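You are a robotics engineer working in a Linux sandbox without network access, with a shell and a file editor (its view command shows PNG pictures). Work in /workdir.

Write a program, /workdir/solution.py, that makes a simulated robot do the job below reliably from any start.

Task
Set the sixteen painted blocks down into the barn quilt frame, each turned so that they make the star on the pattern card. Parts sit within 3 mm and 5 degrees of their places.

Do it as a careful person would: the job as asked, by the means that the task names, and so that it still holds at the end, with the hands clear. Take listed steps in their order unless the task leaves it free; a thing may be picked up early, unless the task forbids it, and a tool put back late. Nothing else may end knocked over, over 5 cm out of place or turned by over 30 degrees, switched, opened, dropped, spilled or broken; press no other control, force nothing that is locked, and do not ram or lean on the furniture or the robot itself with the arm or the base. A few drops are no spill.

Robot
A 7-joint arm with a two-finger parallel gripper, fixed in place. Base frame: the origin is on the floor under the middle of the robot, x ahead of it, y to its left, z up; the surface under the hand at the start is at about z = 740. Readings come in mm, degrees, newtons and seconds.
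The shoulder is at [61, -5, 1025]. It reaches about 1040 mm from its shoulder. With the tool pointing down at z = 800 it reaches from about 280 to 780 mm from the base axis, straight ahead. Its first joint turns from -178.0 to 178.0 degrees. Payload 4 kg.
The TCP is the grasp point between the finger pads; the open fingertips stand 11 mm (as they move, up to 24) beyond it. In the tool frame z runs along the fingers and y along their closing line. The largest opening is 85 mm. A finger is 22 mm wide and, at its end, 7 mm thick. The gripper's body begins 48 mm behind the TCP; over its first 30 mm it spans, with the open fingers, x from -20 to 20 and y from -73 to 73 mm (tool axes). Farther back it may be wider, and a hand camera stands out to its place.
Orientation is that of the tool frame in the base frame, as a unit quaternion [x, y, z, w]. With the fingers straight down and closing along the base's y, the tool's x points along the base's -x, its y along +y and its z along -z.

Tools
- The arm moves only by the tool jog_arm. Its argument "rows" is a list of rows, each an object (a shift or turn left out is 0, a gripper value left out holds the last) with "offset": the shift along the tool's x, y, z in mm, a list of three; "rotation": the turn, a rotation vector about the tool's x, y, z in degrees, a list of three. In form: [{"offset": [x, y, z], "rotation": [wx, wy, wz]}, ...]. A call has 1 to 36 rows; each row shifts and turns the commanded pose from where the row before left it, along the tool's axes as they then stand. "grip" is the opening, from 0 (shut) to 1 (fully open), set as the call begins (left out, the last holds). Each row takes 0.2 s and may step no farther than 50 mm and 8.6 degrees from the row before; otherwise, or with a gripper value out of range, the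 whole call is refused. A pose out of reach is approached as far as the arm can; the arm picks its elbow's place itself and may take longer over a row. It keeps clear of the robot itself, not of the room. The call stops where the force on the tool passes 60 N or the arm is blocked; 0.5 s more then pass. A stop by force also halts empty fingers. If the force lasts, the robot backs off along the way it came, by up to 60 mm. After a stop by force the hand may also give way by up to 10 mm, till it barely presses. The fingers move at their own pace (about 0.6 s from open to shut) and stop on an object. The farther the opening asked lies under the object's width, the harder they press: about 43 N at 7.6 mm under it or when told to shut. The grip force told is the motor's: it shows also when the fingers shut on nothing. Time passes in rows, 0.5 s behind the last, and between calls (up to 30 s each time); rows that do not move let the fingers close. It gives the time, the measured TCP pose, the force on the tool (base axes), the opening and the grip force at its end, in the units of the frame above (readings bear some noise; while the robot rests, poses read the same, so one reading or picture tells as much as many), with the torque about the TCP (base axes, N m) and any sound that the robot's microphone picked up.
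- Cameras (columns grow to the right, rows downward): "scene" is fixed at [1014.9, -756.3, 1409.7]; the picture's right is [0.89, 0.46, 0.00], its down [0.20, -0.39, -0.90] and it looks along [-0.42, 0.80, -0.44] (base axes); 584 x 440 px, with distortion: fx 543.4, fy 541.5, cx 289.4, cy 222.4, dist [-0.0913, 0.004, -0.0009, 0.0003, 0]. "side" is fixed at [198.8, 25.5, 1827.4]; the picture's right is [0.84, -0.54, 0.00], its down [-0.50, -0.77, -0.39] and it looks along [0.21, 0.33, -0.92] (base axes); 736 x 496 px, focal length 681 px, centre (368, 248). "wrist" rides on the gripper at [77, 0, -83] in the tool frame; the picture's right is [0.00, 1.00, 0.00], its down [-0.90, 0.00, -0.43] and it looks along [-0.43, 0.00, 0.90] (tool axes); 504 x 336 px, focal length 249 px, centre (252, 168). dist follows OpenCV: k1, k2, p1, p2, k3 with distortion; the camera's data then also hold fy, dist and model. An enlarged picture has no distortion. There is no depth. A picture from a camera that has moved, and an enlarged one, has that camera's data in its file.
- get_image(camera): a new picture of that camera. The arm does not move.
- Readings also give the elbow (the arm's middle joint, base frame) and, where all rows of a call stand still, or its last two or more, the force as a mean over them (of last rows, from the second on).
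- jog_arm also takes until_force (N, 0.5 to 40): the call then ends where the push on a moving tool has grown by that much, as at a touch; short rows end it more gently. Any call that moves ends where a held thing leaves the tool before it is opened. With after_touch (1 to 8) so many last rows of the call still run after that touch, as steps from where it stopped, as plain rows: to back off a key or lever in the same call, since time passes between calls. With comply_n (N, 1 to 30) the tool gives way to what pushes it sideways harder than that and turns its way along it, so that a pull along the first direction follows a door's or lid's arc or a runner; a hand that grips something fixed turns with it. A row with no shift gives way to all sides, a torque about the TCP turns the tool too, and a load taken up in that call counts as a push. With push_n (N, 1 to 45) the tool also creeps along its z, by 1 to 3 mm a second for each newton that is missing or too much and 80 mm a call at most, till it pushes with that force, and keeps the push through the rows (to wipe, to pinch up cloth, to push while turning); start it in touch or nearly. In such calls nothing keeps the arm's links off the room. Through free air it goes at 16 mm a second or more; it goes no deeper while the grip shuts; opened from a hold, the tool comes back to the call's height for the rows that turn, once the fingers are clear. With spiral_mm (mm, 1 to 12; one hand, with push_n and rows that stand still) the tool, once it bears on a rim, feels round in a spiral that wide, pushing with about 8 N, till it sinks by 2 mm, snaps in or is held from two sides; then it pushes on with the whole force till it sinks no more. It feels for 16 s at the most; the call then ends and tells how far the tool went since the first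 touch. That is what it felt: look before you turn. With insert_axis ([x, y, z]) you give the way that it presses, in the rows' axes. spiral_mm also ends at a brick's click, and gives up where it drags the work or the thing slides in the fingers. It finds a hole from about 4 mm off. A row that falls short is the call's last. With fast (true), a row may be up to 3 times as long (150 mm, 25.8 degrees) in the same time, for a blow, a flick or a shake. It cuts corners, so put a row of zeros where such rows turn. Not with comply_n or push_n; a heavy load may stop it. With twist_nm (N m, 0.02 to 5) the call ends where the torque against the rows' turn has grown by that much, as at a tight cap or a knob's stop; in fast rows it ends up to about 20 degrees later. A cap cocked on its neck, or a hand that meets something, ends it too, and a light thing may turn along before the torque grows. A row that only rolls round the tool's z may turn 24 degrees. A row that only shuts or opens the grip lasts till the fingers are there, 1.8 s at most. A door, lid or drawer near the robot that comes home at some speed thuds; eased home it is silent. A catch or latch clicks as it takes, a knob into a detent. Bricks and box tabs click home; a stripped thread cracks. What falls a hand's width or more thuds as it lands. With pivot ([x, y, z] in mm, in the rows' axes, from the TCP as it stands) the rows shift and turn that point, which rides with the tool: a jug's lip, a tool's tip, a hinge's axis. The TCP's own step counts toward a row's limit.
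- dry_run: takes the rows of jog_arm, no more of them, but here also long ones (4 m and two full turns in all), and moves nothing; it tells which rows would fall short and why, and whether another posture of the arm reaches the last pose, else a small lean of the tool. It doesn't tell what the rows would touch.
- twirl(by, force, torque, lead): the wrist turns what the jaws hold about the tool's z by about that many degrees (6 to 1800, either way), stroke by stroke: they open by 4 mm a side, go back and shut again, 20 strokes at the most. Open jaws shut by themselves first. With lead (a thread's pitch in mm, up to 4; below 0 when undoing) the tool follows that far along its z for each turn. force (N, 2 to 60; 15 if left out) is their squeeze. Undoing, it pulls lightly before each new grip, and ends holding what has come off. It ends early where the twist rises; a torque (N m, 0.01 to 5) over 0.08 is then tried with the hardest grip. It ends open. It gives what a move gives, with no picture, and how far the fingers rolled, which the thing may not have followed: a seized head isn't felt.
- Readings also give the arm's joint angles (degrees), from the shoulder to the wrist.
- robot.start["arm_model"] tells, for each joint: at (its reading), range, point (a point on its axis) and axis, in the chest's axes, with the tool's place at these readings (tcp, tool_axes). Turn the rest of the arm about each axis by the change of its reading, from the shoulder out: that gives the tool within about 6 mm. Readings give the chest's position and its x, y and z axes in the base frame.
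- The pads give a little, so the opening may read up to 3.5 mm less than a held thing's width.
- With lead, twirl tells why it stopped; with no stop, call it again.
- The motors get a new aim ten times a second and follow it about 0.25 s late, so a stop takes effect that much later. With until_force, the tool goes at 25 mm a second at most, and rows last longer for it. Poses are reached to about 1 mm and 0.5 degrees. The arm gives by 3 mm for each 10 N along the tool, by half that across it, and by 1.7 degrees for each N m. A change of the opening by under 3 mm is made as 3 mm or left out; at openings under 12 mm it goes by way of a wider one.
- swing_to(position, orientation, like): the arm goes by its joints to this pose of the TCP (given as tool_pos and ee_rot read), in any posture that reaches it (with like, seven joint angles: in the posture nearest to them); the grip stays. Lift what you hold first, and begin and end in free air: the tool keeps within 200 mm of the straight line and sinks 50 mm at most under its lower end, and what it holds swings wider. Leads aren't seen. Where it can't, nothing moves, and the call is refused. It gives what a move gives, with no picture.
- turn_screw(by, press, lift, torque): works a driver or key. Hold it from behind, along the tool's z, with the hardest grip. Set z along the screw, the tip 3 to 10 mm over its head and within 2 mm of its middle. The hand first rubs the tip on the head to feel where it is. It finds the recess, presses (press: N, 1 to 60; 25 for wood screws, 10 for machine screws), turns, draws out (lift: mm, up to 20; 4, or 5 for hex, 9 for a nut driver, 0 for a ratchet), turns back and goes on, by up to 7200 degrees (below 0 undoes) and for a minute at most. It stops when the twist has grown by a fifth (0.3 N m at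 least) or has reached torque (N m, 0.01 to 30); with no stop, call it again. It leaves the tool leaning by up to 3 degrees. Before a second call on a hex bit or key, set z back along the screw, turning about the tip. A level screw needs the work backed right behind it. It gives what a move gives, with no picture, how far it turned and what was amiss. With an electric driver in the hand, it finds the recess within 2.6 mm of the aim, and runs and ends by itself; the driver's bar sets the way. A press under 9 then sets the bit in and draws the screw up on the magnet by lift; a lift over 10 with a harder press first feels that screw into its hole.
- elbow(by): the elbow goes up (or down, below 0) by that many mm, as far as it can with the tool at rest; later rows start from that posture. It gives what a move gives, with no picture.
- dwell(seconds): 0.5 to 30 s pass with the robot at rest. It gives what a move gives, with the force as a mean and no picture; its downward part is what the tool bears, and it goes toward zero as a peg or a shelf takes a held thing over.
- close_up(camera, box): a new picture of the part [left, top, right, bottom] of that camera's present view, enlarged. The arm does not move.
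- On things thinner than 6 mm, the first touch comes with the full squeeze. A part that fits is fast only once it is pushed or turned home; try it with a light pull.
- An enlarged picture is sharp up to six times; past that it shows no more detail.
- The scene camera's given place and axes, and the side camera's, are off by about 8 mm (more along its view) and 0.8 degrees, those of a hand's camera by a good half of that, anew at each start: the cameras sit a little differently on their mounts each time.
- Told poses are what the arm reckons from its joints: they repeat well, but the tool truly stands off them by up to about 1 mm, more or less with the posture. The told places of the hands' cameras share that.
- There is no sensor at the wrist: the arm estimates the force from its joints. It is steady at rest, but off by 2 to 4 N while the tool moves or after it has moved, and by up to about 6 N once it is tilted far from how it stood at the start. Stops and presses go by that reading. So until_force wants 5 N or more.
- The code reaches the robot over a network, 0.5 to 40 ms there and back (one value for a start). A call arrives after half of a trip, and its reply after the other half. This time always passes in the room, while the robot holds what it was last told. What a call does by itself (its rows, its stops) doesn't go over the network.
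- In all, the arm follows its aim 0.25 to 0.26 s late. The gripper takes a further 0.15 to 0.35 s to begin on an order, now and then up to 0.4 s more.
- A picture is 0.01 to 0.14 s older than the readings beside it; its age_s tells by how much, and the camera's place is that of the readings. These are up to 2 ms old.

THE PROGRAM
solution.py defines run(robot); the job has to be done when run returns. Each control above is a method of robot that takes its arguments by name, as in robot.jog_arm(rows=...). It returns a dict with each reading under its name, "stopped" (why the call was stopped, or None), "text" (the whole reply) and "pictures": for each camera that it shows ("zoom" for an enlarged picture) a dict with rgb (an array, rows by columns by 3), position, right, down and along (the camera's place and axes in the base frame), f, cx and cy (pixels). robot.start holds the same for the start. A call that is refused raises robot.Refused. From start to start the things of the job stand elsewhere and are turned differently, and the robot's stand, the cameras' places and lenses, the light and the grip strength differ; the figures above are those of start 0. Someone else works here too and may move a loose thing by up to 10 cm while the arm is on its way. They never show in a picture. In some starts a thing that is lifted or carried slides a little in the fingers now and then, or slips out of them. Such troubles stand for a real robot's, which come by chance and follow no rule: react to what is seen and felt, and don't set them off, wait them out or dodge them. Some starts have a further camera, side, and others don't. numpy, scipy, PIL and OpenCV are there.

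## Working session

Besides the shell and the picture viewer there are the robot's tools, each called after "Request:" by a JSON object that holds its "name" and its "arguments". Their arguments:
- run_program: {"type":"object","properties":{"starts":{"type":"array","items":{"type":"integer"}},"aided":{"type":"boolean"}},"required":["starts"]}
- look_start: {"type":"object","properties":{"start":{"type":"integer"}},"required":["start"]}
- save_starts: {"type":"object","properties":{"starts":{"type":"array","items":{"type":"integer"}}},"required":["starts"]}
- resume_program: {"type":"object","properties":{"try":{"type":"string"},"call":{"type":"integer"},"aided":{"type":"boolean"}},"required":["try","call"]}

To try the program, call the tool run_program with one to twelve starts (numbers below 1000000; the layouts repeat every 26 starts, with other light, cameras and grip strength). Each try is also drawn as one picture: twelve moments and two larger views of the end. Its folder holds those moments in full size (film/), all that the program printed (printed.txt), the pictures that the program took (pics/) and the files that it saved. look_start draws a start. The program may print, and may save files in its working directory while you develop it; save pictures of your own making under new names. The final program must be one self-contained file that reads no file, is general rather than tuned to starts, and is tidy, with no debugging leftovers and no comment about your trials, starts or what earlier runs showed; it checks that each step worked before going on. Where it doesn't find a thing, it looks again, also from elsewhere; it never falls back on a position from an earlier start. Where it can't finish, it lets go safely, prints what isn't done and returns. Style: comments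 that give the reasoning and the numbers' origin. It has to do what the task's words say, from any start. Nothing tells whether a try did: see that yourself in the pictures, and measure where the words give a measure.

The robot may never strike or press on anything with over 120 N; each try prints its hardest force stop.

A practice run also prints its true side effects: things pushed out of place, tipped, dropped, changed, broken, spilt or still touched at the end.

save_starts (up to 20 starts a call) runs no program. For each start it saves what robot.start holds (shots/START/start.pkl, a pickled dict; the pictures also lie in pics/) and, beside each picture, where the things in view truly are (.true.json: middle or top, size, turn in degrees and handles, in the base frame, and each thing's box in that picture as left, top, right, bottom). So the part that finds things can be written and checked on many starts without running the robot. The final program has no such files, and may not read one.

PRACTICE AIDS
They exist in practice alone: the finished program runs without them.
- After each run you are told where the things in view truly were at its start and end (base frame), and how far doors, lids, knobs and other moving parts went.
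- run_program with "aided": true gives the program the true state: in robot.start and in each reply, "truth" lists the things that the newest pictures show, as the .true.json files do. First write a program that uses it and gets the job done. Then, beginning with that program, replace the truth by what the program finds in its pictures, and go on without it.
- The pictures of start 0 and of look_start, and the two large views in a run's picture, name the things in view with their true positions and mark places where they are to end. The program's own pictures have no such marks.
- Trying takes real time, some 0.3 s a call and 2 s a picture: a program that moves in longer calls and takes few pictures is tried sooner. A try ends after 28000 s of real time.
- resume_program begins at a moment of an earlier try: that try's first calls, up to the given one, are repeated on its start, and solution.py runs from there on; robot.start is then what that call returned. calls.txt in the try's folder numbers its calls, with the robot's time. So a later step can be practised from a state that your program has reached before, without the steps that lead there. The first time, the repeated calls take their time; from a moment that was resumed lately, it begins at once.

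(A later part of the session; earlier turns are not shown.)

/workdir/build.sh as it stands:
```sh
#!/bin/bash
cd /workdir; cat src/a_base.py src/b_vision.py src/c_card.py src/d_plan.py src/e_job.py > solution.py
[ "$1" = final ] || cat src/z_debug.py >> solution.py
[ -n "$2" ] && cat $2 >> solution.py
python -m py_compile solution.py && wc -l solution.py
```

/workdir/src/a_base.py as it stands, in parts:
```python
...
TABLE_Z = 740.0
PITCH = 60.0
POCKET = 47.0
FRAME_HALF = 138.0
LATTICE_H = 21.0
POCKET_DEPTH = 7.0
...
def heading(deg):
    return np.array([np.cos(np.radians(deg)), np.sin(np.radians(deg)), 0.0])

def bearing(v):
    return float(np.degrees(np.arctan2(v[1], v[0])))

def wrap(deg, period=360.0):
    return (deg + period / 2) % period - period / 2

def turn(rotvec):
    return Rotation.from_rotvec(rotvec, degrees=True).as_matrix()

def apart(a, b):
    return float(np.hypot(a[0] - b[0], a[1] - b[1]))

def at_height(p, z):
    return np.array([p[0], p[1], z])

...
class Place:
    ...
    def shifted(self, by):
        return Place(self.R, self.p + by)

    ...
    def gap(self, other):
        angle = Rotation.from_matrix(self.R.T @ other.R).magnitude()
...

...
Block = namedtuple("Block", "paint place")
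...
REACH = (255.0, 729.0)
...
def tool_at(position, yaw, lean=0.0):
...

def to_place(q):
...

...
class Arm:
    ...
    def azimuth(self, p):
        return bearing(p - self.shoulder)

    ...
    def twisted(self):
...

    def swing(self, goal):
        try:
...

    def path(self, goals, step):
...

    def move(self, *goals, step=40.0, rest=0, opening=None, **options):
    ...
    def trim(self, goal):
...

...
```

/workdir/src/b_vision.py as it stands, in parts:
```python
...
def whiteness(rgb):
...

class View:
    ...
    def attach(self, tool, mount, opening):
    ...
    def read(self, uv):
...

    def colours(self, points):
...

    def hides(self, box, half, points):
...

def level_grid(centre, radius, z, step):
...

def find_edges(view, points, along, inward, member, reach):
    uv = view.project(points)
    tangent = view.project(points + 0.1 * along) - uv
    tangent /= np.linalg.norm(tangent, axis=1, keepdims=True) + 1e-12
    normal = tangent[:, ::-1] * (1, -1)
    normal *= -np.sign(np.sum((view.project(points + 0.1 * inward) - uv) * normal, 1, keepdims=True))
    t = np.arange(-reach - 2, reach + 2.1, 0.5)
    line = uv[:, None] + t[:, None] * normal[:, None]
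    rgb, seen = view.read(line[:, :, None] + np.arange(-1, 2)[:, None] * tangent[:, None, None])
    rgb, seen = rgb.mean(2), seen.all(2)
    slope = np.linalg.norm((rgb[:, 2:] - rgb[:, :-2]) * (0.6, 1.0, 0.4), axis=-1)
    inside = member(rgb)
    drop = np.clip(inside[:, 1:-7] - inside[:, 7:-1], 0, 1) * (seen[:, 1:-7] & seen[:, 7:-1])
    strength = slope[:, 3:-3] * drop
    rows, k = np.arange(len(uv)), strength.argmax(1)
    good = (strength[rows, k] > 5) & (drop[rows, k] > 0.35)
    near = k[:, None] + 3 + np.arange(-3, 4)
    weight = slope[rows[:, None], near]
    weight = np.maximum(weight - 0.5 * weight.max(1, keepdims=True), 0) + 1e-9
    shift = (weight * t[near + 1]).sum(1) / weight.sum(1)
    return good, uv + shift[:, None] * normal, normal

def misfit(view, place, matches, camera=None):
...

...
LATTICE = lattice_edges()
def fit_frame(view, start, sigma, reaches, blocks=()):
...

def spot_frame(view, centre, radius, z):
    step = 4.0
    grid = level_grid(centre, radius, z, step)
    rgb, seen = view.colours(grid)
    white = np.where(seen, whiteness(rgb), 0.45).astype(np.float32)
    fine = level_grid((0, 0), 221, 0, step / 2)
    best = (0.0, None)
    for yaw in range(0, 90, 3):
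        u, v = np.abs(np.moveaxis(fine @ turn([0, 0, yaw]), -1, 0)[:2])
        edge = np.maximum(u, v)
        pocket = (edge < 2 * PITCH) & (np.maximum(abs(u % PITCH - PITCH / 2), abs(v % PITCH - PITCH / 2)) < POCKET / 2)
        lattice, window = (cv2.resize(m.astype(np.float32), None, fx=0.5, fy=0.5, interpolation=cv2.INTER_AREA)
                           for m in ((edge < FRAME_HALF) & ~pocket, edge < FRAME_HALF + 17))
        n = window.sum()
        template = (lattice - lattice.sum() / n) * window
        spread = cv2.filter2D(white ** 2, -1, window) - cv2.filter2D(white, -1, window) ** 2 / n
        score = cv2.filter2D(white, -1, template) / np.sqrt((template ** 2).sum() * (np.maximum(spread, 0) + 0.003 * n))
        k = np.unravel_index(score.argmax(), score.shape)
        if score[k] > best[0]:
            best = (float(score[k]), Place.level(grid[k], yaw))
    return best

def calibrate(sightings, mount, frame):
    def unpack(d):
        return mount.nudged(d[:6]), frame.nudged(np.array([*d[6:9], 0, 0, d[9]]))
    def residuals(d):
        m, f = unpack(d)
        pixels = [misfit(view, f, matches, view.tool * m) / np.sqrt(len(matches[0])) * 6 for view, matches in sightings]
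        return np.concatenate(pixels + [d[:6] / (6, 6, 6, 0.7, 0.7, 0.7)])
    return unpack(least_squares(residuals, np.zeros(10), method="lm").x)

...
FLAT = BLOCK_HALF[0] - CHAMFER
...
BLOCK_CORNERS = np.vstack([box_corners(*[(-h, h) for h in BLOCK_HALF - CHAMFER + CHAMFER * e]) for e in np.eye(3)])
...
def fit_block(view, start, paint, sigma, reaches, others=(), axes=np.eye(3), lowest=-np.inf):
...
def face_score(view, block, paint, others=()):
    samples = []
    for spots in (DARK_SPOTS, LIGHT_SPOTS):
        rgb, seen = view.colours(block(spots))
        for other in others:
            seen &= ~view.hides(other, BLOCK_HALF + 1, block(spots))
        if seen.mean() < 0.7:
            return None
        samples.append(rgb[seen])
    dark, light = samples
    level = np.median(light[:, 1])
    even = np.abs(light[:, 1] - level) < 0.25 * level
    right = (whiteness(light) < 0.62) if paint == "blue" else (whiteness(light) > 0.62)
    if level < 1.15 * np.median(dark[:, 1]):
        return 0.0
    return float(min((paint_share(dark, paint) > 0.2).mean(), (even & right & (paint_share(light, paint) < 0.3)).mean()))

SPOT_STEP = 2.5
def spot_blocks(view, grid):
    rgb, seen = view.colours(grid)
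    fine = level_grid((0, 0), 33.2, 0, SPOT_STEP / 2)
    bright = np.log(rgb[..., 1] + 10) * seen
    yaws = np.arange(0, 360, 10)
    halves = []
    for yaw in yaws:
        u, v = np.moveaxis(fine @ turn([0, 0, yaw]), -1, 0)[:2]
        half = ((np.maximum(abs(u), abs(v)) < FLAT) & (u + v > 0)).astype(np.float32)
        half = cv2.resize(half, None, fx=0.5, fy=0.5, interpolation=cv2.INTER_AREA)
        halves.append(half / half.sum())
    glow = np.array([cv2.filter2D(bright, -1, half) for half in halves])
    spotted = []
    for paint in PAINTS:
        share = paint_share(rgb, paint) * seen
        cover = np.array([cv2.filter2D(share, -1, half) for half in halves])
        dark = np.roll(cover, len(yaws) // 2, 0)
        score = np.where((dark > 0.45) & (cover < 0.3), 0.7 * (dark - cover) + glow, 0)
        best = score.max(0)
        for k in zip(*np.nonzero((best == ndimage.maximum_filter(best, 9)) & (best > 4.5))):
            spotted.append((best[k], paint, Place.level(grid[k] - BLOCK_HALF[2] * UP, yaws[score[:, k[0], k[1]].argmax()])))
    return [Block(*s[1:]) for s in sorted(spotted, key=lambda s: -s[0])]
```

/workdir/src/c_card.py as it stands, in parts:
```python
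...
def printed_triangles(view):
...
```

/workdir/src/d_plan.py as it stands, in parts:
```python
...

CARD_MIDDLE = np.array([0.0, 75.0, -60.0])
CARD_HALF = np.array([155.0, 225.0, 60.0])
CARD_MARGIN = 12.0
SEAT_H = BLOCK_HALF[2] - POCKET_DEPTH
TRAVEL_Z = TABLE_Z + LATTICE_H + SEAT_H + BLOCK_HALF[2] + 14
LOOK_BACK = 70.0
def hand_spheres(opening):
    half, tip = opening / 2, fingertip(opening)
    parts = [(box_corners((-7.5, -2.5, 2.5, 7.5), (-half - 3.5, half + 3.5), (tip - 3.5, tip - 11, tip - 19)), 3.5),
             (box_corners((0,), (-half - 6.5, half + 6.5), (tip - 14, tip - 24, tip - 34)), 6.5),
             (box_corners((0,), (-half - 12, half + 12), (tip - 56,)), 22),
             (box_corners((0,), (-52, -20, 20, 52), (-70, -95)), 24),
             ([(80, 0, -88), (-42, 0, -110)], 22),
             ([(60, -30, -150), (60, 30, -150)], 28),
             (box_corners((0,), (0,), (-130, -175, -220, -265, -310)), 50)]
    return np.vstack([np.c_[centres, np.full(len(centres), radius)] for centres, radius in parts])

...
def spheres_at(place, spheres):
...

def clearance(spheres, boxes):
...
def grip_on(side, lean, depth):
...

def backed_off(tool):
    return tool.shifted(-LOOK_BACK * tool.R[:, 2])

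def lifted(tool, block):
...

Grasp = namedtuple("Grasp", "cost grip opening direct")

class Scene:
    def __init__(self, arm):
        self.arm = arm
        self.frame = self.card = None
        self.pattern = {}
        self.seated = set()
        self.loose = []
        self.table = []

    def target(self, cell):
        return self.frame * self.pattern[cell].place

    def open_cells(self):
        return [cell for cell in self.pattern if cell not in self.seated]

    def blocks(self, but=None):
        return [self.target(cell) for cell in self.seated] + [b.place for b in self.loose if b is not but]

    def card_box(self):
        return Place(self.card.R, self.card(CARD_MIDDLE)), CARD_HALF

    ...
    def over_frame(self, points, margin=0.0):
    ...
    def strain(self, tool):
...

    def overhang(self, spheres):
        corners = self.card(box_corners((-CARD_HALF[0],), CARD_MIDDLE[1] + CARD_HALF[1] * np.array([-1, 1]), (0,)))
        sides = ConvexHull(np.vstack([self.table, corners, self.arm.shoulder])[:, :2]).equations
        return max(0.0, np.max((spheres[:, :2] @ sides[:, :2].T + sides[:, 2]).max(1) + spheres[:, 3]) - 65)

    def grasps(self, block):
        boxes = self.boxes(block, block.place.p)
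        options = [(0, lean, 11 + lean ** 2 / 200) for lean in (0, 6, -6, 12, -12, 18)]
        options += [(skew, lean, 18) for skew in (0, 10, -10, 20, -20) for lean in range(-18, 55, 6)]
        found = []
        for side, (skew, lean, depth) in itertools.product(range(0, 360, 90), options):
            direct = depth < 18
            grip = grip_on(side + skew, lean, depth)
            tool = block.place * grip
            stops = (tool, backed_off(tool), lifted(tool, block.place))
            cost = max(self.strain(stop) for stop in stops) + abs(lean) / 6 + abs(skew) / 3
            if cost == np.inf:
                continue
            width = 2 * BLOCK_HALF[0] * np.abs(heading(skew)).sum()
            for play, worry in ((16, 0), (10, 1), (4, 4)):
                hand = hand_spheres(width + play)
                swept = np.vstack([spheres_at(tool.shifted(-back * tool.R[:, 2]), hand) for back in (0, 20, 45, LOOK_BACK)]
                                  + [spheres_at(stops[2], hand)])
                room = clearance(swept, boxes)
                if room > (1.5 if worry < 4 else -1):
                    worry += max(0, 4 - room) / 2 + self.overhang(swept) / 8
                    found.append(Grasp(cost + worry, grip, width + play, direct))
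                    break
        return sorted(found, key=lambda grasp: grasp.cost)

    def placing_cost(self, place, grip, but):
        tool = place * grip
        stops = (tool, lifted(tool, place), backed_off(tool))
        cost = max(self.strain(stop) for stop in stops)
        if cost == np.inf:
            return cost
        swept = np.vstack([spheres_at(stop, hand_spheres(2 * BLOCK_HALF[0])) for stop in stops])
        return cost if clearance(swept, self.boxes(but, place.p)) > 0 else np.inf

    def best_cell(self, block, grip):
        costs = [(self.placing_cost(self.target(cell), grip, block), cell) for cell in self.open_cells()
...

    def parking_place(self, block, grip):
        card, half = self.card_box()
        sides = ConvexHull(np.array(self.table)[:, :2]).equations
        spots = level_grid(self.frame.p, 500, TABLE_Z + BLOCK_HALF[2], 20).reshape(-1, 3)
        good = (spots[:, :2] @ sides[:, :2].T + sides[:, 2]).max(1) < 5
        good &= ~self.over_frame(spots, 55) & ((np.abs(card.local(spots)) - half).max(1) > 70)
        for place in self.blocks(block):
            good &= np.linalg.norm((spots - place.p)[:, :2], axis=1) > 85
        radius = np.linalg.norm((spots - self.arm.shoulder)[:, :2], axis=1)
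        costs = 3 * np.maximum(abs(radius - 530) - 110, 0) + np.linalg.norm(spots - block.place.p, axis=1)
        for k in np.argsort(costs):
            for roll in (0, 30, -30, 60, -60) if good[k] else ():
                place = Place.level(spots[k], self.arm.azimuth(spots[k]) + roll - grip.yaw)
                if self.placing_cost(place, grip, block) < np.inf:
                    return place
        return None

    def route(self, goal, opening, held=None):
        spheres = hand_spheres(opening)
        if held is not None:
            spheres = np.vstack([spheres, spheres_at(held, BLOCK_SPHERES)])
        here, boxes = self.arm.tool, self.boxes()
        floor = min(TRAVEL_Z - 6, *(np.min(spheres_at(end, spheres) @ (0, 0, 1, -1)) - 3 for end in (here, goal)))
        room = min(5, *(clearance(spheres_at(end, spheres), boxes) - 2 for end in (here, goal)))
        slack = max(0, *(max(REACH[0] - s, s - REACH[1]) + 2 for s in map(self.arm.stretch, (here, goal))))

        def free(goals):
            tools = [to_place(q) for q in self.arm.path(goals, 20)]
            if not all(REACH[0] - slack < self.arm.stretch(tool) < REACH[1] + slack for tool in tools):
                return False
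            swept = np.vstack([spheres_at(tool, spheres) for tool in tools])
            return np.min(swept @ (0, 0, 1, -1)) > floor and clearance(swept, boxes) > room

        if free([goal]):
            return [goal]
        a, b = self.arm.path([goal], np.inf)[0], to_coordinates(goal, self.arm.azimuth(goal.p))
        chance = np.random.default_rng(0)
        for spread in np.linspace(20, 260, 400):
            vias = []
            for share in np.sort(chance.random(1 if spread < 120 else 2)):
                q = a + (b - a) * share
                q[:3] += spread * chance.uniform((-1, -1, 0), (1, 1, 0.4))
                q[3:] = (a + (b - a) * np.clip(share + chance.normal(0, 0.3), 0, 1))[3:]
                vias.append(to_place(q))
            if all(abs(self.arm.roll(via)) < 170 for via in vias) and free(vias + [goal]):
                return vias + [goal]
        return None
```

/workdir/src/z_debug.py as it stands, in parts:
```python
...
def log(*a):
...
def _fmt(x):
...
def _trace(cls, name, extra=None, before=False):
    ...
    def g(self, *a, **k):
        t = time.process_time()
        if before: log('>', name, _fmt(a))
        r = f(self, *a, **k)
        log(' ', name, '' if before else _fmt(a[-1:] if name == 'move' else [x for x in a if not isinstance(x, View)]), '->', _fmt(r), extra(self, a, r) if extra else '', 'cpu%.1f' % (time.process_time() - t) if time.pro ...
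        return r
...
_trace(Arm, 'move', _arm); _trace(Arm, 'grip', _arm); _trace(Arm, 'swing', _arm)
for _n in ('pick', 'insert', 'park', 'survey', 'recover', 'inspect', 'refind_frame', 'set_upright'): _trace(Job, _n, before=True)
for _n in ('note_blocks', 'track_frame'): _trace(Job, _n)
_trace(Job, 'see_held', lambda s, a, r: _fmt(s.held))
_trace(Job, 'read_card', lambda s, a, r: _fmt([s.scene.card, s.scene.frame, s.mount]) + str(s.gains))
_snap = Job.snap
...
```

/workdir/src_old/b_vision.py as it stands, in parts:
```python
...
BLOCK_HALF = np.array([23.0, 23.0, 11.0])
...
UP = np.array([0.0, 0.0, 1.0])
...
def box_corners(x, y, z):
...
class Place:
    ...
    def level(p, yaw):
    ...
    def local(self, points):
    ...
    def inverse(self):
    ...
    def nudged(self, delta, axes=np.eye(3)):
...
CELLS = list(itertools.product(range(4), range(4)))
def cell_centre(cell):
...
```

View /workdir/tmp/a.png

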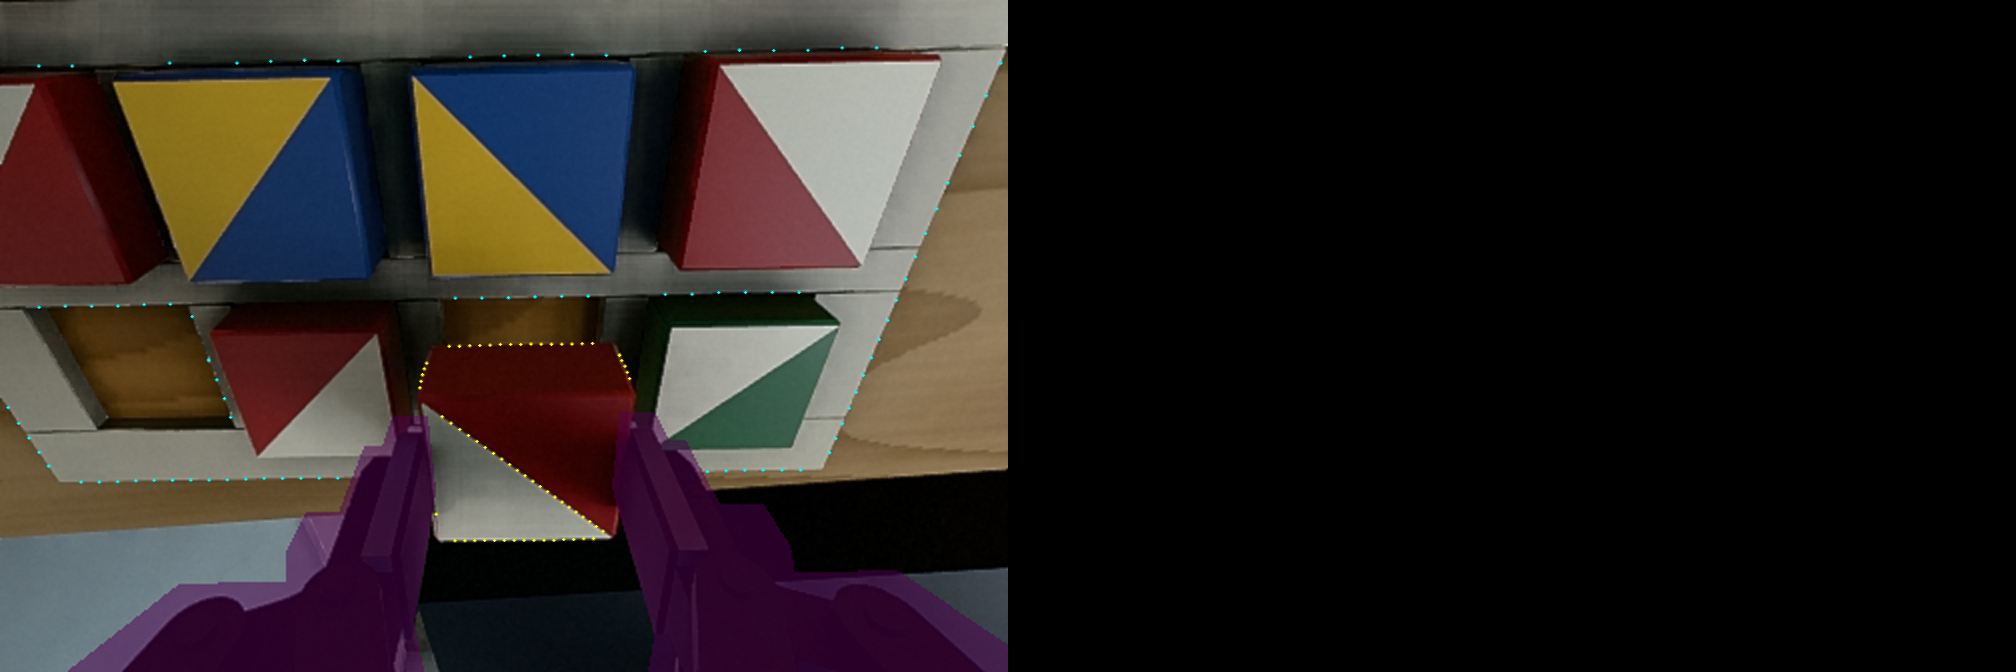

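```bash
cd /workdir && python - <<'E'
s=open('src/d_plan.py').read()
s=s.replace("CARD_MIDDLE = np.array([0.0, 75.0, -60.0])\nCARD_HALF = np.array([155.0, 225.0, 60.0])","CARD_MIDDLE = np.array([0.0, 65.0, -60.0])\nCARD_HALF = np.array([155.0, 215.0, 60.0])")
s=s.replace("([(80, 0, -88), (-42, 0, -110)], 22),","([(80, 0, -88)], 22),\n             ([(-42, 0, -104), (-42, 0, -125)], 16),")
a=s.index("Grasp = namedtuple"); b=s.index("    def target(self, cell)")
s=s[:a]+'''Grasp = namedtuple("Grasp", "cost grip opening direct")
PARKING_COST = 7.0

class Scene:
    def __init__(self, arm):
        self.arm = arm
        self.frame = self.card = None
        self.pattern = {}
        self.seated = set()
        self.loose = []
        self.setbacks = []
        self.table = []
        self.table_sides = self.room_sides = None

    def widen_table(self, points):
        self.table += list(points)
        foot = self.card(box_corners((-CARD_HALF[0],), CARD_MIDDLE[1] + CARD_HALF[1] * np.array([-1, 1]), (0,)))
        known = np.vstack([foot, self.frame.p, *self.table])[:, :2]
        self.table_sides = ConvexHull(known).equations
        self.room_sides = ConvexHull(np.vstack([known, self.arm.shoulder[:2]])).equations

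'''+s[b:]
a=s.index("    def overhang"); b=s.index("    def parking_place")
s=s[:a]+'''    def overhang(self, spheres):
        return max(0.0, np.max(beyond(self.room_sides, spheres) + spheres[:, 3]) - 50)

    def assess(self, block, grip, direct):
        tool = block.place * grip
        top = lifted(tool, block.place)
        cost = max(self.strain(stop) for stop in (tool, backed_off(tool), top))
        if cost == np.inf:
            return None
        cost += (180 - grip.tilt) / 6 + abs(wrap(grip.yaw, 90)) / 3 + 4 * sum(max(tool.gap(t)) < 10 for t in self.setbacks)
        boxes = self.boxes(block, block.place.p)
        width = 2 * BLOCK_HALF @ np.abs(grip.R[:, 1])
        for play, worry, needed in ((16, 0, 1.5), (10, 1, 1.5), (4, 4, -1.5)):
            hand = hand_spheres(width + play)
            stops = [backed_off(tool, back) for back in (0, 20, 45, LOOK_BACK)] + [top]
            swept = np.vstack([spheres_at(stop, hand) for stop in stops])
            room = clearance(swept, boxes)
            if room > needed:
                return Grasp(cost + worry + max(0, 4 - room) / 2 + (self.overhang(swept) / 7) ** 2, grip, width + play, direct)
        return None

    def best_grasp(self, block):
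        shallow = [(0, lean, 11 + lean ** 2 / 200, True) for lean in (0, 6, -6, 12, -12, 18)]
        deep = [(skew, lean, 18, False) for skew in (0, 10, -10, 20, -20) for lean in range(-18, 55, 6)]
        best = Grasp(np.inf, None, None, None)
        for options, surcharge in ((shallow, 0), (deep, PARKING_COST)):
            if best.cost < surcharge:
                break
            grasps = [self.assess(block, grip_on(side + skew, lean, depth), direct)
                      for side in range(0, 360, 90) for skew, lean, depth, direct in options]
            for grasp in sorted(filter(None, grasps), key=lambda grasp: grasp.cost):
                if grasp.cost + surcharge >= best.cost:
                    break
                onward = self.best_cell(block, grasp.grip)[0] if grasp.direct else np.inf
                if onward > PARKING_COST + 2 and self.parking_place(block, grasp.grip):
                    onward, grasp = PARKING_COST + 2 * grasp.direct, grasp._replace(direct=False)
                if grasp.cost + onward < best.cost:
                    best = grasp._replace(cost=grasp.cost + onward)
        return best if best.grip else None

    def placing_cost(self, place, grip, but=None):
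        tool = place * grip
        stops = (tool, lifted(tool, place), backed_off(tool))
        cost = max(self.strain(stop) for stop in stops)
        if cost == np.inf:
            return cost
        swept = np.vstack([spheres_at(stop, hand_spheres(2 * BLOCK_HALF[0])) for stop in stops])
        if clearance(swept, self.boxes(but, place.p)) < 0 or self.overhang(swept) > 12:
            return np.inf
        return cost

    def best_cell(self, block, grip):
        def vacant(place):
            return all(np.abs(place.local(other.place(BLOCK_CORNERS))[:, :2]).max(1).min() > BLOCK_HALF[0] + 4
                       and apart(other.place.p, place.p) > 50 for other in self.loose if other is not block)
        return min([(self.placing_cost(self.target(cell), grip, block), cell) for cell in self.open_cells()
                    if self.pattern[cell].paint == block.paint and vacant(self.target(cell))], default=(np.inf, None))

'''+s[b:]
s=s.replace('''        sides = ConvexHull(np.array(self.table)[:, :2]).equations
''','')
s=s.replace("good = (spots[:, :2] @ sides[:, :2].T + sides[:, 2]).max(1) < 5","good = beyond(self.table_sides, spots) < 0")
s=s.replace('''        for k in np.argsort(costs):
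            for roll in (0, 30, -30, 60, -60) if good[k] else ():
                place = Place.level(spots[k], self.arm.azimuth(spots[k]) + roll - grip.yaw)
''','''        for spot in spots[good][np.argsort(costs[good])][:150]:
            for roll in (0, 30, -30, 60, -60):
                place = Place.level(spot, self.arm.azimuth(spot) + roll - grip.yaw)
''')
s=s.replace('''def backed_off(tool):
    return tool.shifted(-LOOK_BACK * tool.R[:, 2])''','''def beyond(sides, points):
    return (points[:, :2] @ sides[:, :2].T + sides[:, 2]).max(1)

def backed_off(tool, by=LOOK_BACK):
    return tool.shifted(-by * tool.R[:, 2])''')
s=s.replace('''    def route(self, goal''','''    def lookouts(self, point, opening):
        found = []
        for roll, lean in itertools.product((0, 50, -50, 100, -100, 150, -150), range(-12, 49, 12)):
            tool = backed_off(tool_at(at_height(point, TABLE_Z + 30), self.arm.azimuth(point) + roll, lean), 150)
            hand = spheres_at(tool, hand_spheres(opening))
            cost = self.strain(tool) + abs(lean) / 10 + self.overhang(hand)
            if cost < 25 and clearance(hand, self.boxes(near=point)) > 15:
                found.append((cost, tool))
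        return [tool for _, tool in sorted(found, key=lambda f: f[0])]

    def route(self, goal''')
a=s.index("        here, boxes = self.arm.tool"); b=s.index("        if free([goal]):")
s=s[:a]+'''        boxes = self.boxes()

        def margins(tools):
            swept = np.vstack([spheres_at(tool, spheres) for tool in tools])
            stretch = np.array([self.arm.stretch(tool) for tool in tools])
            return np.array([np.min(swept[:, 2] - swept[:, 3]) - TRAVEL_Z + 6, clearance(swept, boxes) - 5,
                             -self.overhang(swept), stretch.min() - REACH[0], REACH[1] - stretch.max()])

        allowed = np.minimum(margins([self.arm.tool, goal]), 0) - 3

        def free(goals):
            return np.all(margins([to_place(q) for q in self.arm.path(goals, 20)]) > allowed)

'''+s[b:]
s=s.replace("a, b = self.arm.path([goal], np.inf)[0], to_coordinates","a, b = self.arm.aim, to_coordinates").replace("(1, 1, 0.4))","(1, 1, 0.7))")
open('src/d_plan.py','w').write(s)
E
cat > src/e_job.py <<'E'

# ---- job

SQUEEZE = 34.0
RELEASE = 50.0
LATTICE_Z = TABLE_Z + LATTICE_H

class GiveUp(Exception):
    pass

class Job:
    def __init__(self, robot):
        self.robot = robot
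        self.arm = Arm(robot)
        self.scene = Scene(self.arm)
        self.mount = Place(np.array([(0, 1, 0), (-0.9026, 0, -0.4305), (-0.4305, 0, 0.9026)]).T, (77, 0, -83))
        self.gains = np.ones(3)
        self.held = None
        self.doubts = []

    # -- first look round

    def snap(self):
        picture = self.robot.get_image(camera="wrist")["pictures"]["wrist"]
        return picture, self.arm.tool, self.arm.opening

    def develop(self, shot):
        picture, tool, opening = shot
        return View(picture, self.gains).attach(tool, self.mount, opening)

    def look(self):
        return self.develop(self.snap())

    def aloft(self, p, radii, z, roll=0.0, lean=0.0):
        arm = self.arm
        spot = arm.shoulder + heading(arm.azimuth(p)) * np.clip(apart(p, arm.shoulder), *radii)
        return tool_at(at_height(spot, z), arm.azimuth(p) + roll, lean)

    def hub(self, z, roll=0.0, lean=0.0):
        return self.aloft(self.scene.frame.p, (480, 620), z, roll, lean)

    def panorama(self):
        shots = []
        for roll in (-75, 0, 75):
            self.arm.swing(self.hub(1130, roll, 48))
            shots.append(self.snap())
        return shots

    def find_frame(self):
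        arm, scene = self.arm, self.scene
        start = arm.tool
        views = [View(picture) for picture in self.robot.start["pictures"].values()]
        arm.move(self.aloft(start.p, (330, 600), 1050, arm.roll(start)), opening=85)
        for roll in (0, -70, 70, -140, 140, None):
            score, scene.frame = spot_frame(views, arm.shoulder, 900)
            if score > 0.4:
                arm.move(self.hub(1050))
                arm.swing(self.hub(1050))
                views = self.calibrate()
                if views:
                    return views
            if roll is not None:
                arm.swing(self.aloft(start.p, (380, 420), 1130, roll, 25))
                views = [self.look()]
        raise GiveUp("the frame was not found")

    def calibrate(self):
        arm, scene = self.arm, self.scene
        shots = self.panorama()
        score, frame = spot_frame(map(self.develop, shots), scene.frame.p, 300)
        if score < 0.4:
            return None
        for roll in (135, 45, -45, -135):
            arm.swing(self.aloft(frame.p, (330, 620), 950, roll))
            shots.append(self.snap())
        fits = [(view, fit_frame(view, frame, (15, 15, 6, 1, 1, 3), (12, 6, 3, 2))) for view in map(self.develop, shots)]
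        sightings = [(view, fit.matches) for view, fit in fits if fit.share > 0.4]
        if len(sightings) < 5:
            return None
        mount, frame, scatter = fit_mount(sightings, self.mount, frame)
        if scatter > 0.7:
            return None
        self.mount, scene.frame = mount, frame
        rgb, seen = self.develop(shots[-1]).colours(frame(LATTICE[0] + 6 * LATTICE[2]))
        white = np.median(rgb[seen], 0)
        self.gains = self.gains * (1, 1, 0.91) * white[1] / white
        return [self.develop(shot) for shot in shots]

    def find_card(self, views):
        scene = self.scene
        for roll, lean in ((0, 54), (-40, 54), (40, 54), (-100, 48), (100, 48), (0, 60), (None, None)):
            reading = next(filter(None, map(read_card, views)), None)
            if reading:
                break
            if roll is None:
                raise GiveUp("the pattern card could not be read")
            view, triangles = max(((view, printed_triangles(view)) for view in views), key=lambda v: len(v[1]))
            if len(triangles) >= 6:
                middle = (np.median([corners.mean(0) for _, corners in triangles], 0) - view.centre) / view.focal
                roll = roll / 4 + wrap(bearing(view.camera.R @ (*middle, 1)) - self.arm.azimuth(scene.frame.p))
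            self.arm.swing(self.hub(1130, np.clip(roll, -100, 100), lean))
            views = [self.look()]
        scene.card, printed = reading
        scene.frame = Place.level(scene.frame.p, scene.card.yaw + wrap(scene.frame.yaw - scene.card.yaw, 90))
        for cell in CELLS:
            paint, place = min(printed, key=lambda block: apart(block[1].p, cell_centre(cell)))
            scene.pattern[cell] = Block(paint, place.shifted(SEAT_H * UP))
        scene.widen_table([])

    # -- keeping track

    def is_seated(self, block, cell):
        offset = self.scene.target(cell).inverse() * block.place
        return (block.paint == self.scene.pattern[cell].paint and np.hypot(*offset.p[:2]) < 2.5 and abs(offset.yaw) < 4
                and offset(BLOCK_CORNERS)[:, 2].max() < BLOCK_HALF[2] + 4.5)

    def identify(self, view, rough):
        scene, (paint, start) = self.scene, rough
        others = [place for place in scene.blocks() if 40 < apart(place.p, start.p) < 200]
        fit = fit_block(view, start, paint, (6, 6, 0.1, 0.1, 0.1, 8), (5, 3, 1.5), others)
        propped = scene.over_frame(start.p, 35) or any(apart(place.p, start.p) < 62 for place in others)
        if np.linalg.norm(start.p - view.camera.p) < 330 and (propped or fit.share < 0.6):
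            free = fit_block(view, fit.place, paint, (10, 10, 10, 15, 15, 10), (8, 4, 2, 1.5), others)
            if max(free.share, fit.share) < 0.6:
                tilted = [fit_block(view, start.nudged(np.r_[0, 0, 8, 30 * heading(way)]), paint,
                                    (15, 15, 15, 20, 20, 15), (12, 8, 4, 2, 1.5), others) for way in range(0, 360, 60)]
                free = max(tilted + [free], key=lambda fit: fit.share)
            if free.share > fit.share + 0.04 and free.place(BLOCK_CORNERS)[:, 2].min() > TABLE_Z - 6:
                fit = free
        if fit.share > 0.45 and face_score(view, fit.place, paint, others) > 0.7:
            return Block(paint, fit.place)
        return None

    def note_blocks(self, view, centre, radius):
        scene = self.scene
        grid = level_grid(centre, radius, TABLE_Z + 2 * BLOCK_HALF[2], SPOT_STEP)
        grid[scene.over_frame(grid), 2] = scene.frame.p[2] + SEAT_H + BLOCK_HALF[2]
        found = []
        for rough in spot_blocks(view, grid):
            known = [block.place for block in found] + [scene.target(cell) for cell in scene.seated]
            if view.hides(*scene.card_box(), rough.place.p) or any(apart(place.p, rough.place.p) < 8 for place in known):
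                continue
            block = self.identify(view, rough)
            if block and all(np.linalg.norm(place.p - block.place.p) > 18 for place in known):
                found.append(block)
        scene.loose = [old for old in scene.loose if all(np.linalg.norm(old.place.p - new.place.p) > 20 for new in found)]
        for block in found:
            cells = [cell for cell in scene.open_cells() if self.is_seated(block, cell)]
            scene.seated.update(cells)
            if not cells:
                scene.loose.append(block)
        return found

    def track_frame(self, view, hidden=()):
        scene = self.scene
        fit = fit_frame(view, scene.frame, (3, 3, 1, 0.2, 0.2, 1), (6, 3, 2), scene.blocks() + list(hidden))
        if fit.share < 0.42:
            return None
        scene.frame = Place.level(at_height(fit.place.p, scene.frame.p[2]), fit.place.yaw)
        return fit.place

    def inspect(self, point):
        scene, seen_from = self.scene, []
        for tool in scene.lookouts(point, 85):
            if all(abs(wrap(tool.yaw - yaw)) > 80 for yaw in seen_from) and self.travel(tool, 85):
                seen_from.append(tool.yaw)
                before = len(scene.blocks())
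                self.note_blocks(self.look(), point, 170)
                if len(scene.blocks()) > before or len(seen_from) == 3:
                    break

    def check_frame(self):
        scene, confirmed = self.scene, set()
        for roll in (50, -50):
            if not self.travel(self.aloft(scene.frame.p, (330, 620), 950, roll), 85):
                continue
            view = self.look()
            if not self.track_frame(view):
                self.follow_frame(view)
            for cell in scene.seated - confirmed:
                block = self.identify(view, Block(scene.pattern[cell].paint, scene.target(cell)))
                if block and self.is_seated(block, cell):
                    confirmed.add(cell)
        self.doubts += [scene.target(cell).p for cell in scene.seated - confirmed]
        scene.seated = confirmed

    def follow_frame(self, view):
        scene = self.scene
        score, rough = spot_frame([view], scene.frame.p, 300)
        fit = fit_frame(view, rough, (6, 6, 0.5, 0.1, 0.1, 3), (8, 4, 2)) if score > 0.3 else None
        if fit and fit.share > 0.3:
            scene.frame = Place.level(fit.place.p, scene.frame.yaw + wrap(fit.place.yaw - scene.frame.yaw, 90))

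    def survey(self, views):
        scene = self.scene
        for view in views:
            self.note_blocks(view, scene.frame.p, 620)
        scene.widen_table(block.place.p for block in scene.loose)

    # -- handling

    def holding(self):
        return 2 * BLOCK_HALF[0] - 4 < self.arm.opening < 64

    def travel(self, goal, opening=None):
        arm, held = self.arm, self.held and self.held.place
        for _ in range(2):
            goals = self.scene.route(goal, max(arm.opening, opening or 0), held)
            if goals and arm.move(*goals, opening=opening):
                return True
            if not goals or arm.reply["stopped"]:
                break
        return False

    def pick(self, block, grasp):
        arm, scene = self.arm, self.scene
        if not self.travel(backed_off(block.place * grasp.grip), grasp.opening):
            return False
        scene.loose.remove(block)
        found = self.note_blocks(self.look(), block.place.p, 140)
        same = [new for new in found if new.paint == block.paint and max(new.place.gap(block.place)) < 12]
        if not same:
            self.doubts.append(block.place.p)
        if not same or same[0] not in scene.loose:
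            return False
        block, tool = same[0], same[0].place * grasp.grip
        grasp = scene.assess(block, grasp.grip, grasp.direct)
        if not grasp:
            return False
        scene.loose.remove(block)
        self.held = Block(block.paint, grasp.grip.inverse())
        if not (arm.move(backed_off(tool, 35), opening=grasp.opening) and arm.move(tool, until_force=14)):
            return False
        arm.grip(SQUEEZE)
        self.held = Block(block.paint, arm.tool.inverse() * block.place)
        return self.holding() and arm.move(lifted(tool, block.place), step=20) and self.holding()

    def see_held(self, view):
        paint, place = self.held
        fits = [fit_block(view, view.tool * place.shifted((0, 0, slid)), paint, (4, 1, 5, 1, 6, 1), (12, 6, 3, 2), axes=view.tool.R)
                for slid in (0, 6)]
        fit = max(fits, key=lambda fit: fit.share)
        if fit.share < 0.4:
            return None
        self.held = Block(paint, view.tool.inverse() * fit.place)
        return fit.place

    def insert(self, cell):
        arm, scene = self.arm, self.scene
        for _ in range(3):
            target = scene.target(cell)
            if not (self.travel(lifted(target * self.held.place.inverse(), target)) and self.holding()):
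                return False
            view = self.look()
            block = self.see_held(view)
            if not block:
                return False
            frame, grip = self.track_frame(view, [block]), self.held.place.inverse()
            if not frame:
                if self.travel(self.aloft(scene.frame.p, (330, 620), 950)) and self.holding():
                    self.follow_frame(self.look())
                continue
            if scene.placing_cost(scene.target(cell), grip) == np.inf:
                return False
            seat = Place.level((frame * scene.pattern[cell].place).p, scene.target(cell).yaw) * grip
            brink = seat.shifted((POCKET_DEPTH + 4) * UP)
            if arm.move(brink, step=10, rest=2, until_force=14):
                arm.trim(brink)
                arm.move(seat, step=2, until_force=16)
            if not self.holding():
                return False
            if arm.tool.p[2] - seat.p[2] < 4.5:
                self.let_go(RELEASE)
                view = self.look()
                self.track_frame(view, [scene.target(cell)])
                self.note_blocks(view, target.p, 60)
                if cell not in scene.seated:
                    self.doubts.append(target.p)
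                return True
            arm.move(lifted(seat, target), step=10)
        self.doubts.append(scene.target(cell).p)
        return False

    def park(self):
        arm, scene = self.arm, self.scene
        grip = self.held.place.inverse()
        place = scene.parking_place(Block(self.held.paint, arm.tool * self.held.place), grip)
        if not (place and self.travel(lifted(place * grip, place)) and self.holding()):
            return False
        if arm.move((place * grip).shifted(18 * UP), step=15):
            arm.move((place * grip).shifted(-2 * UP), step=4, until_force=10)
        if not self.holding():
            return False
        self.let_go(arm.opening + 14)
        if not self.note_blocks(self.look(), place.p, 70):
            self.doubts.append(place.p)
        return True

    def let_go(self, opening):
        arm = self.arm
        arm.grip(opening)
        self.held = None
        clear = arm.tool.shifted(16 * UP)
        arm.move(clear, backed_off(clear, 55), step=15)

    def recover(self):
        arm = self.arm
        block = arm.tool * self.held.place
        if self.holding() and arm.reply["grip_force"] > 10:
            arm.move(arm.tool.shifted((TABLE_Z - block(BLOCK_CORNERS)[:, 2].min()) * UP), step=4, until_force=10)
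        self.let_go(max(arm.opening + 4, RELEASE))
        self.doubts.append(block.p)

    def handle_next(self):
        scene = self.scene

        def urgency(block):
            failed = sum(apart(tool.p, block.place.p) < 30 for tool in scene.setbacks)
            return failed // 2, not scene.over_frame(block.place.p, 25), abs(apart(block.place.p, self.arm.shoulder) - 450)

        wanted = {scene.pattern[cell].paint for cell in scene.open_cells()}
        for block in sorted(scene.loose, key=urgency):
            grasp = scene.best_grasp(block) if block.paint in wanted or scene.over_frame(block.place.p) else None
            if grasp:
                break
        else:
            return False
        if self.pick(block, grasp):
            cost, cell = scene.best_cell(self.held, self.held.place.inverse())
            if not (grasp.direct and cost < np.inf and self.insert(cell)) and self.holding():
                self.park()
        else:
            scene.setbacks.append(block.place * grasp.grip)
        if self.held:
            self.recover()
        return True

    def work(self):
        arm, scene = self.arm, self.scene
        views = self.find_frame()
        self.find_card(views[:3])
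        self.survey(views)
        searches = 0
        for _ in range(120):
            if arm.twisted() and self.travel(self.hub(980)):
                arm.swing(self.hub(980))
            if self.doubts:
                point = self.doubts.pop()
                if not any(apart(scene.target(cell).p, point) < 1 for cell in scene.seated):
                    self.inspect(point)
            elif not self.handle_next():
                self.check_frame()
                if not scene.open_cells():
                    return
                if not self.doubts:
                    searches += 1
                    if searches > 3:
                        break
                    if self.travel(self.hub(1050), 85):
                        self.survey([self.develop(shot) for shot in self.panorama()])
                        arm.swing(self.hub(1050))
        raise GiveUp("blocks could not be found or set")

def run(robot):
    job = Job(robot)
    try:
        job.work()
    except GiveUp as reason:
        print("Not done:", reason)
E
python - <<'E'
s=open('/workdir/src/b_vision.py').read()
a=s.index("def spot_frame"); b=s.index("def calibrate")
s=s[:a]+'''def spot_frame(views, centre, radius):
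    step = 4.0
    grid = level_grid(centre, radius, TABLE_Z + LATTICE_H, step)
    whites = [np.where(seen, whiteness(rgb), 0.45).astype(np.float32) for rgb, seen in (view.colours(grid) for view in views)]
    fine = level_grid((0, 0), 221, 0, step / 2)
    best = (-np.inf, None)
    for yaw in range(0, 90, 3):
        u, v = np.abs(np.moveaxis(fine @ turn([0, 0, yaw]), -1, 0)[:2])
        edge = np.maximum(u, v)
        pocket = (edge < 2 * PITCH) & (np.maximum(abs(u % PITCH - PITCH / 2), abs(v % PITCH - PITCH / 2)) < POCKET / 2)
        lattice, window = halved((edge < FRAME_HALF) & ~pocket), halved(edge < FRAME_HALF + 17)
        n = window.sum()
        template = (lattice - lattice.sum() / n) * window
        for white in whites:
            spread = cv2.filter2D(white ** 2, -1, window) - cv2.filter2D(white, -1, window) ** 2 / n
            score = cv2.filter2D(white, -1, template) / np.sqrt((template ** 2).sum() * (np.maximum(spread, 0) + 0.003 * n))
            k = np.unravel_index(score.argmax(), score.shape)
            if score[k] > best[0]:
                best = (float(score[k]), Place.level(grid[k], yaw))
    return best

'''+s[b:]
s=s.replace("def calibrate(","def fit_mount(")
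s=s.replace("    return unpack(least_squares(residuals, np.zeros(10), method=\"lm\").x)","""    mount, frame = unpack(least_squares(residuals, np.zeros(10), method="lm").x)
    return mount, frame, max(np.abs(misfit(view, frame, matches, view.tool * mount)).mean() for view, matches in sightings)""")
s=s.replace("def find_edges","""def halved(mask):
    return cv2.resize(mask.astype(np.float32), None, fx=0.5, fy=0.5, interpolation=cv2.INTER_AREA)

def find_edges""")
s=s.replace("""        half = ((np.maximum(abs(u), abs(v)) < FLAT) & (u + v > 0)).astype(np.float32)
        half = cv2.resize(half, None, fx=0.5, fy=0.5, interpolation=cv2.INTER_AREA)
""","""        half = halved((np.maximum(abs(u), abs(v)) < FLAT) & (u + v > 0))
""")
s=s.replace("""        if seen.mean() < 0.7:
            return None""","""        if seen.mean() < 0.7:
            return 0.0""")
open('/workdir/src/b_vision.py','w').write(s)
s=open('/workdir/src/z_debug.py').read()
s=s.replace("('pick', 'insert', 'park', 'survey', 'recover', 'inspect', 'refind_frame', 'set_upright')","('pick', 'insert', 'park', 'survey', 'recover', 'inspect', 'follow_frame', 'check_frame', 'calibrate')").replace("'read_card'","'find_card'")
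s=s.replace("log('>', name, _fmt(a))","log('>', name, _fmt(a)[:200])")
s+='''
_fm = fit_mount
def fit_mount(*a):
    r = _fm(*a); log('  fit_mount', len(a[0]), _fmt(r[:2]), round(r[2], 2)); return r
_sf = spot_frame
def spot_frame(*a):
    r = _sf(*a); log('  spot_frame', round(r[0], 2), _fmt(r[1])); return r
_rt = Scene.route
def _rt2(self, *a):
    t = time.process_time(); r = _rt(self, *a)
    if r is None or len(r) > 1: log('  route', _fmt(r), 'cpu%.1f' % (time.process_time() - t))
    return r
Scene.route = _rt2
'''
open('/workdir/src/z_debug.py','w').write(s)
E
cat > tmp/sum.py <<'E'
import sys,glob,re,numpy as np
for run in sys.argv[1:]:
  for d in sorted(glob.glob(f'runs/{run}_*')):
    L=open(d+'/dev.txt').read().split('\n'); c=lambda p: sum(bool(re.search(p,l)) for l in L)
    F=[np.linalg.norm([float(x) for x in re.search(r'F\[(.*?)\]',l).group(1).split()]) for l in L if re.search(r' F\[',l)]
    fm=[l.split()[-1] for l in L if 'fit_mount' in l]
    print(d[5:],'pick',c('> pick'),'pickF',c('pick +-> False'),'ins',c('> insert'),'insF',c('insert +-> False'),'looks',c('see_held'),'park',c('> park'),'rec',c('> recover'),'insp',c('> inspect'),'surv',c('> survey'),'chk',c('> check_frame'),'follow',c('> follow'),'left',c('left the tool'),'mvF',c('move.*-> False'),'via',c('route \['),'noroute',c('route None'),'swing',c('swing')-8,'Fmax %.0f'%max(F),'cal',fm,open(d+'/printed.txt').read().strip()[-120:])
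E
./build.sh dev
```

```text
1148 solution.py
```

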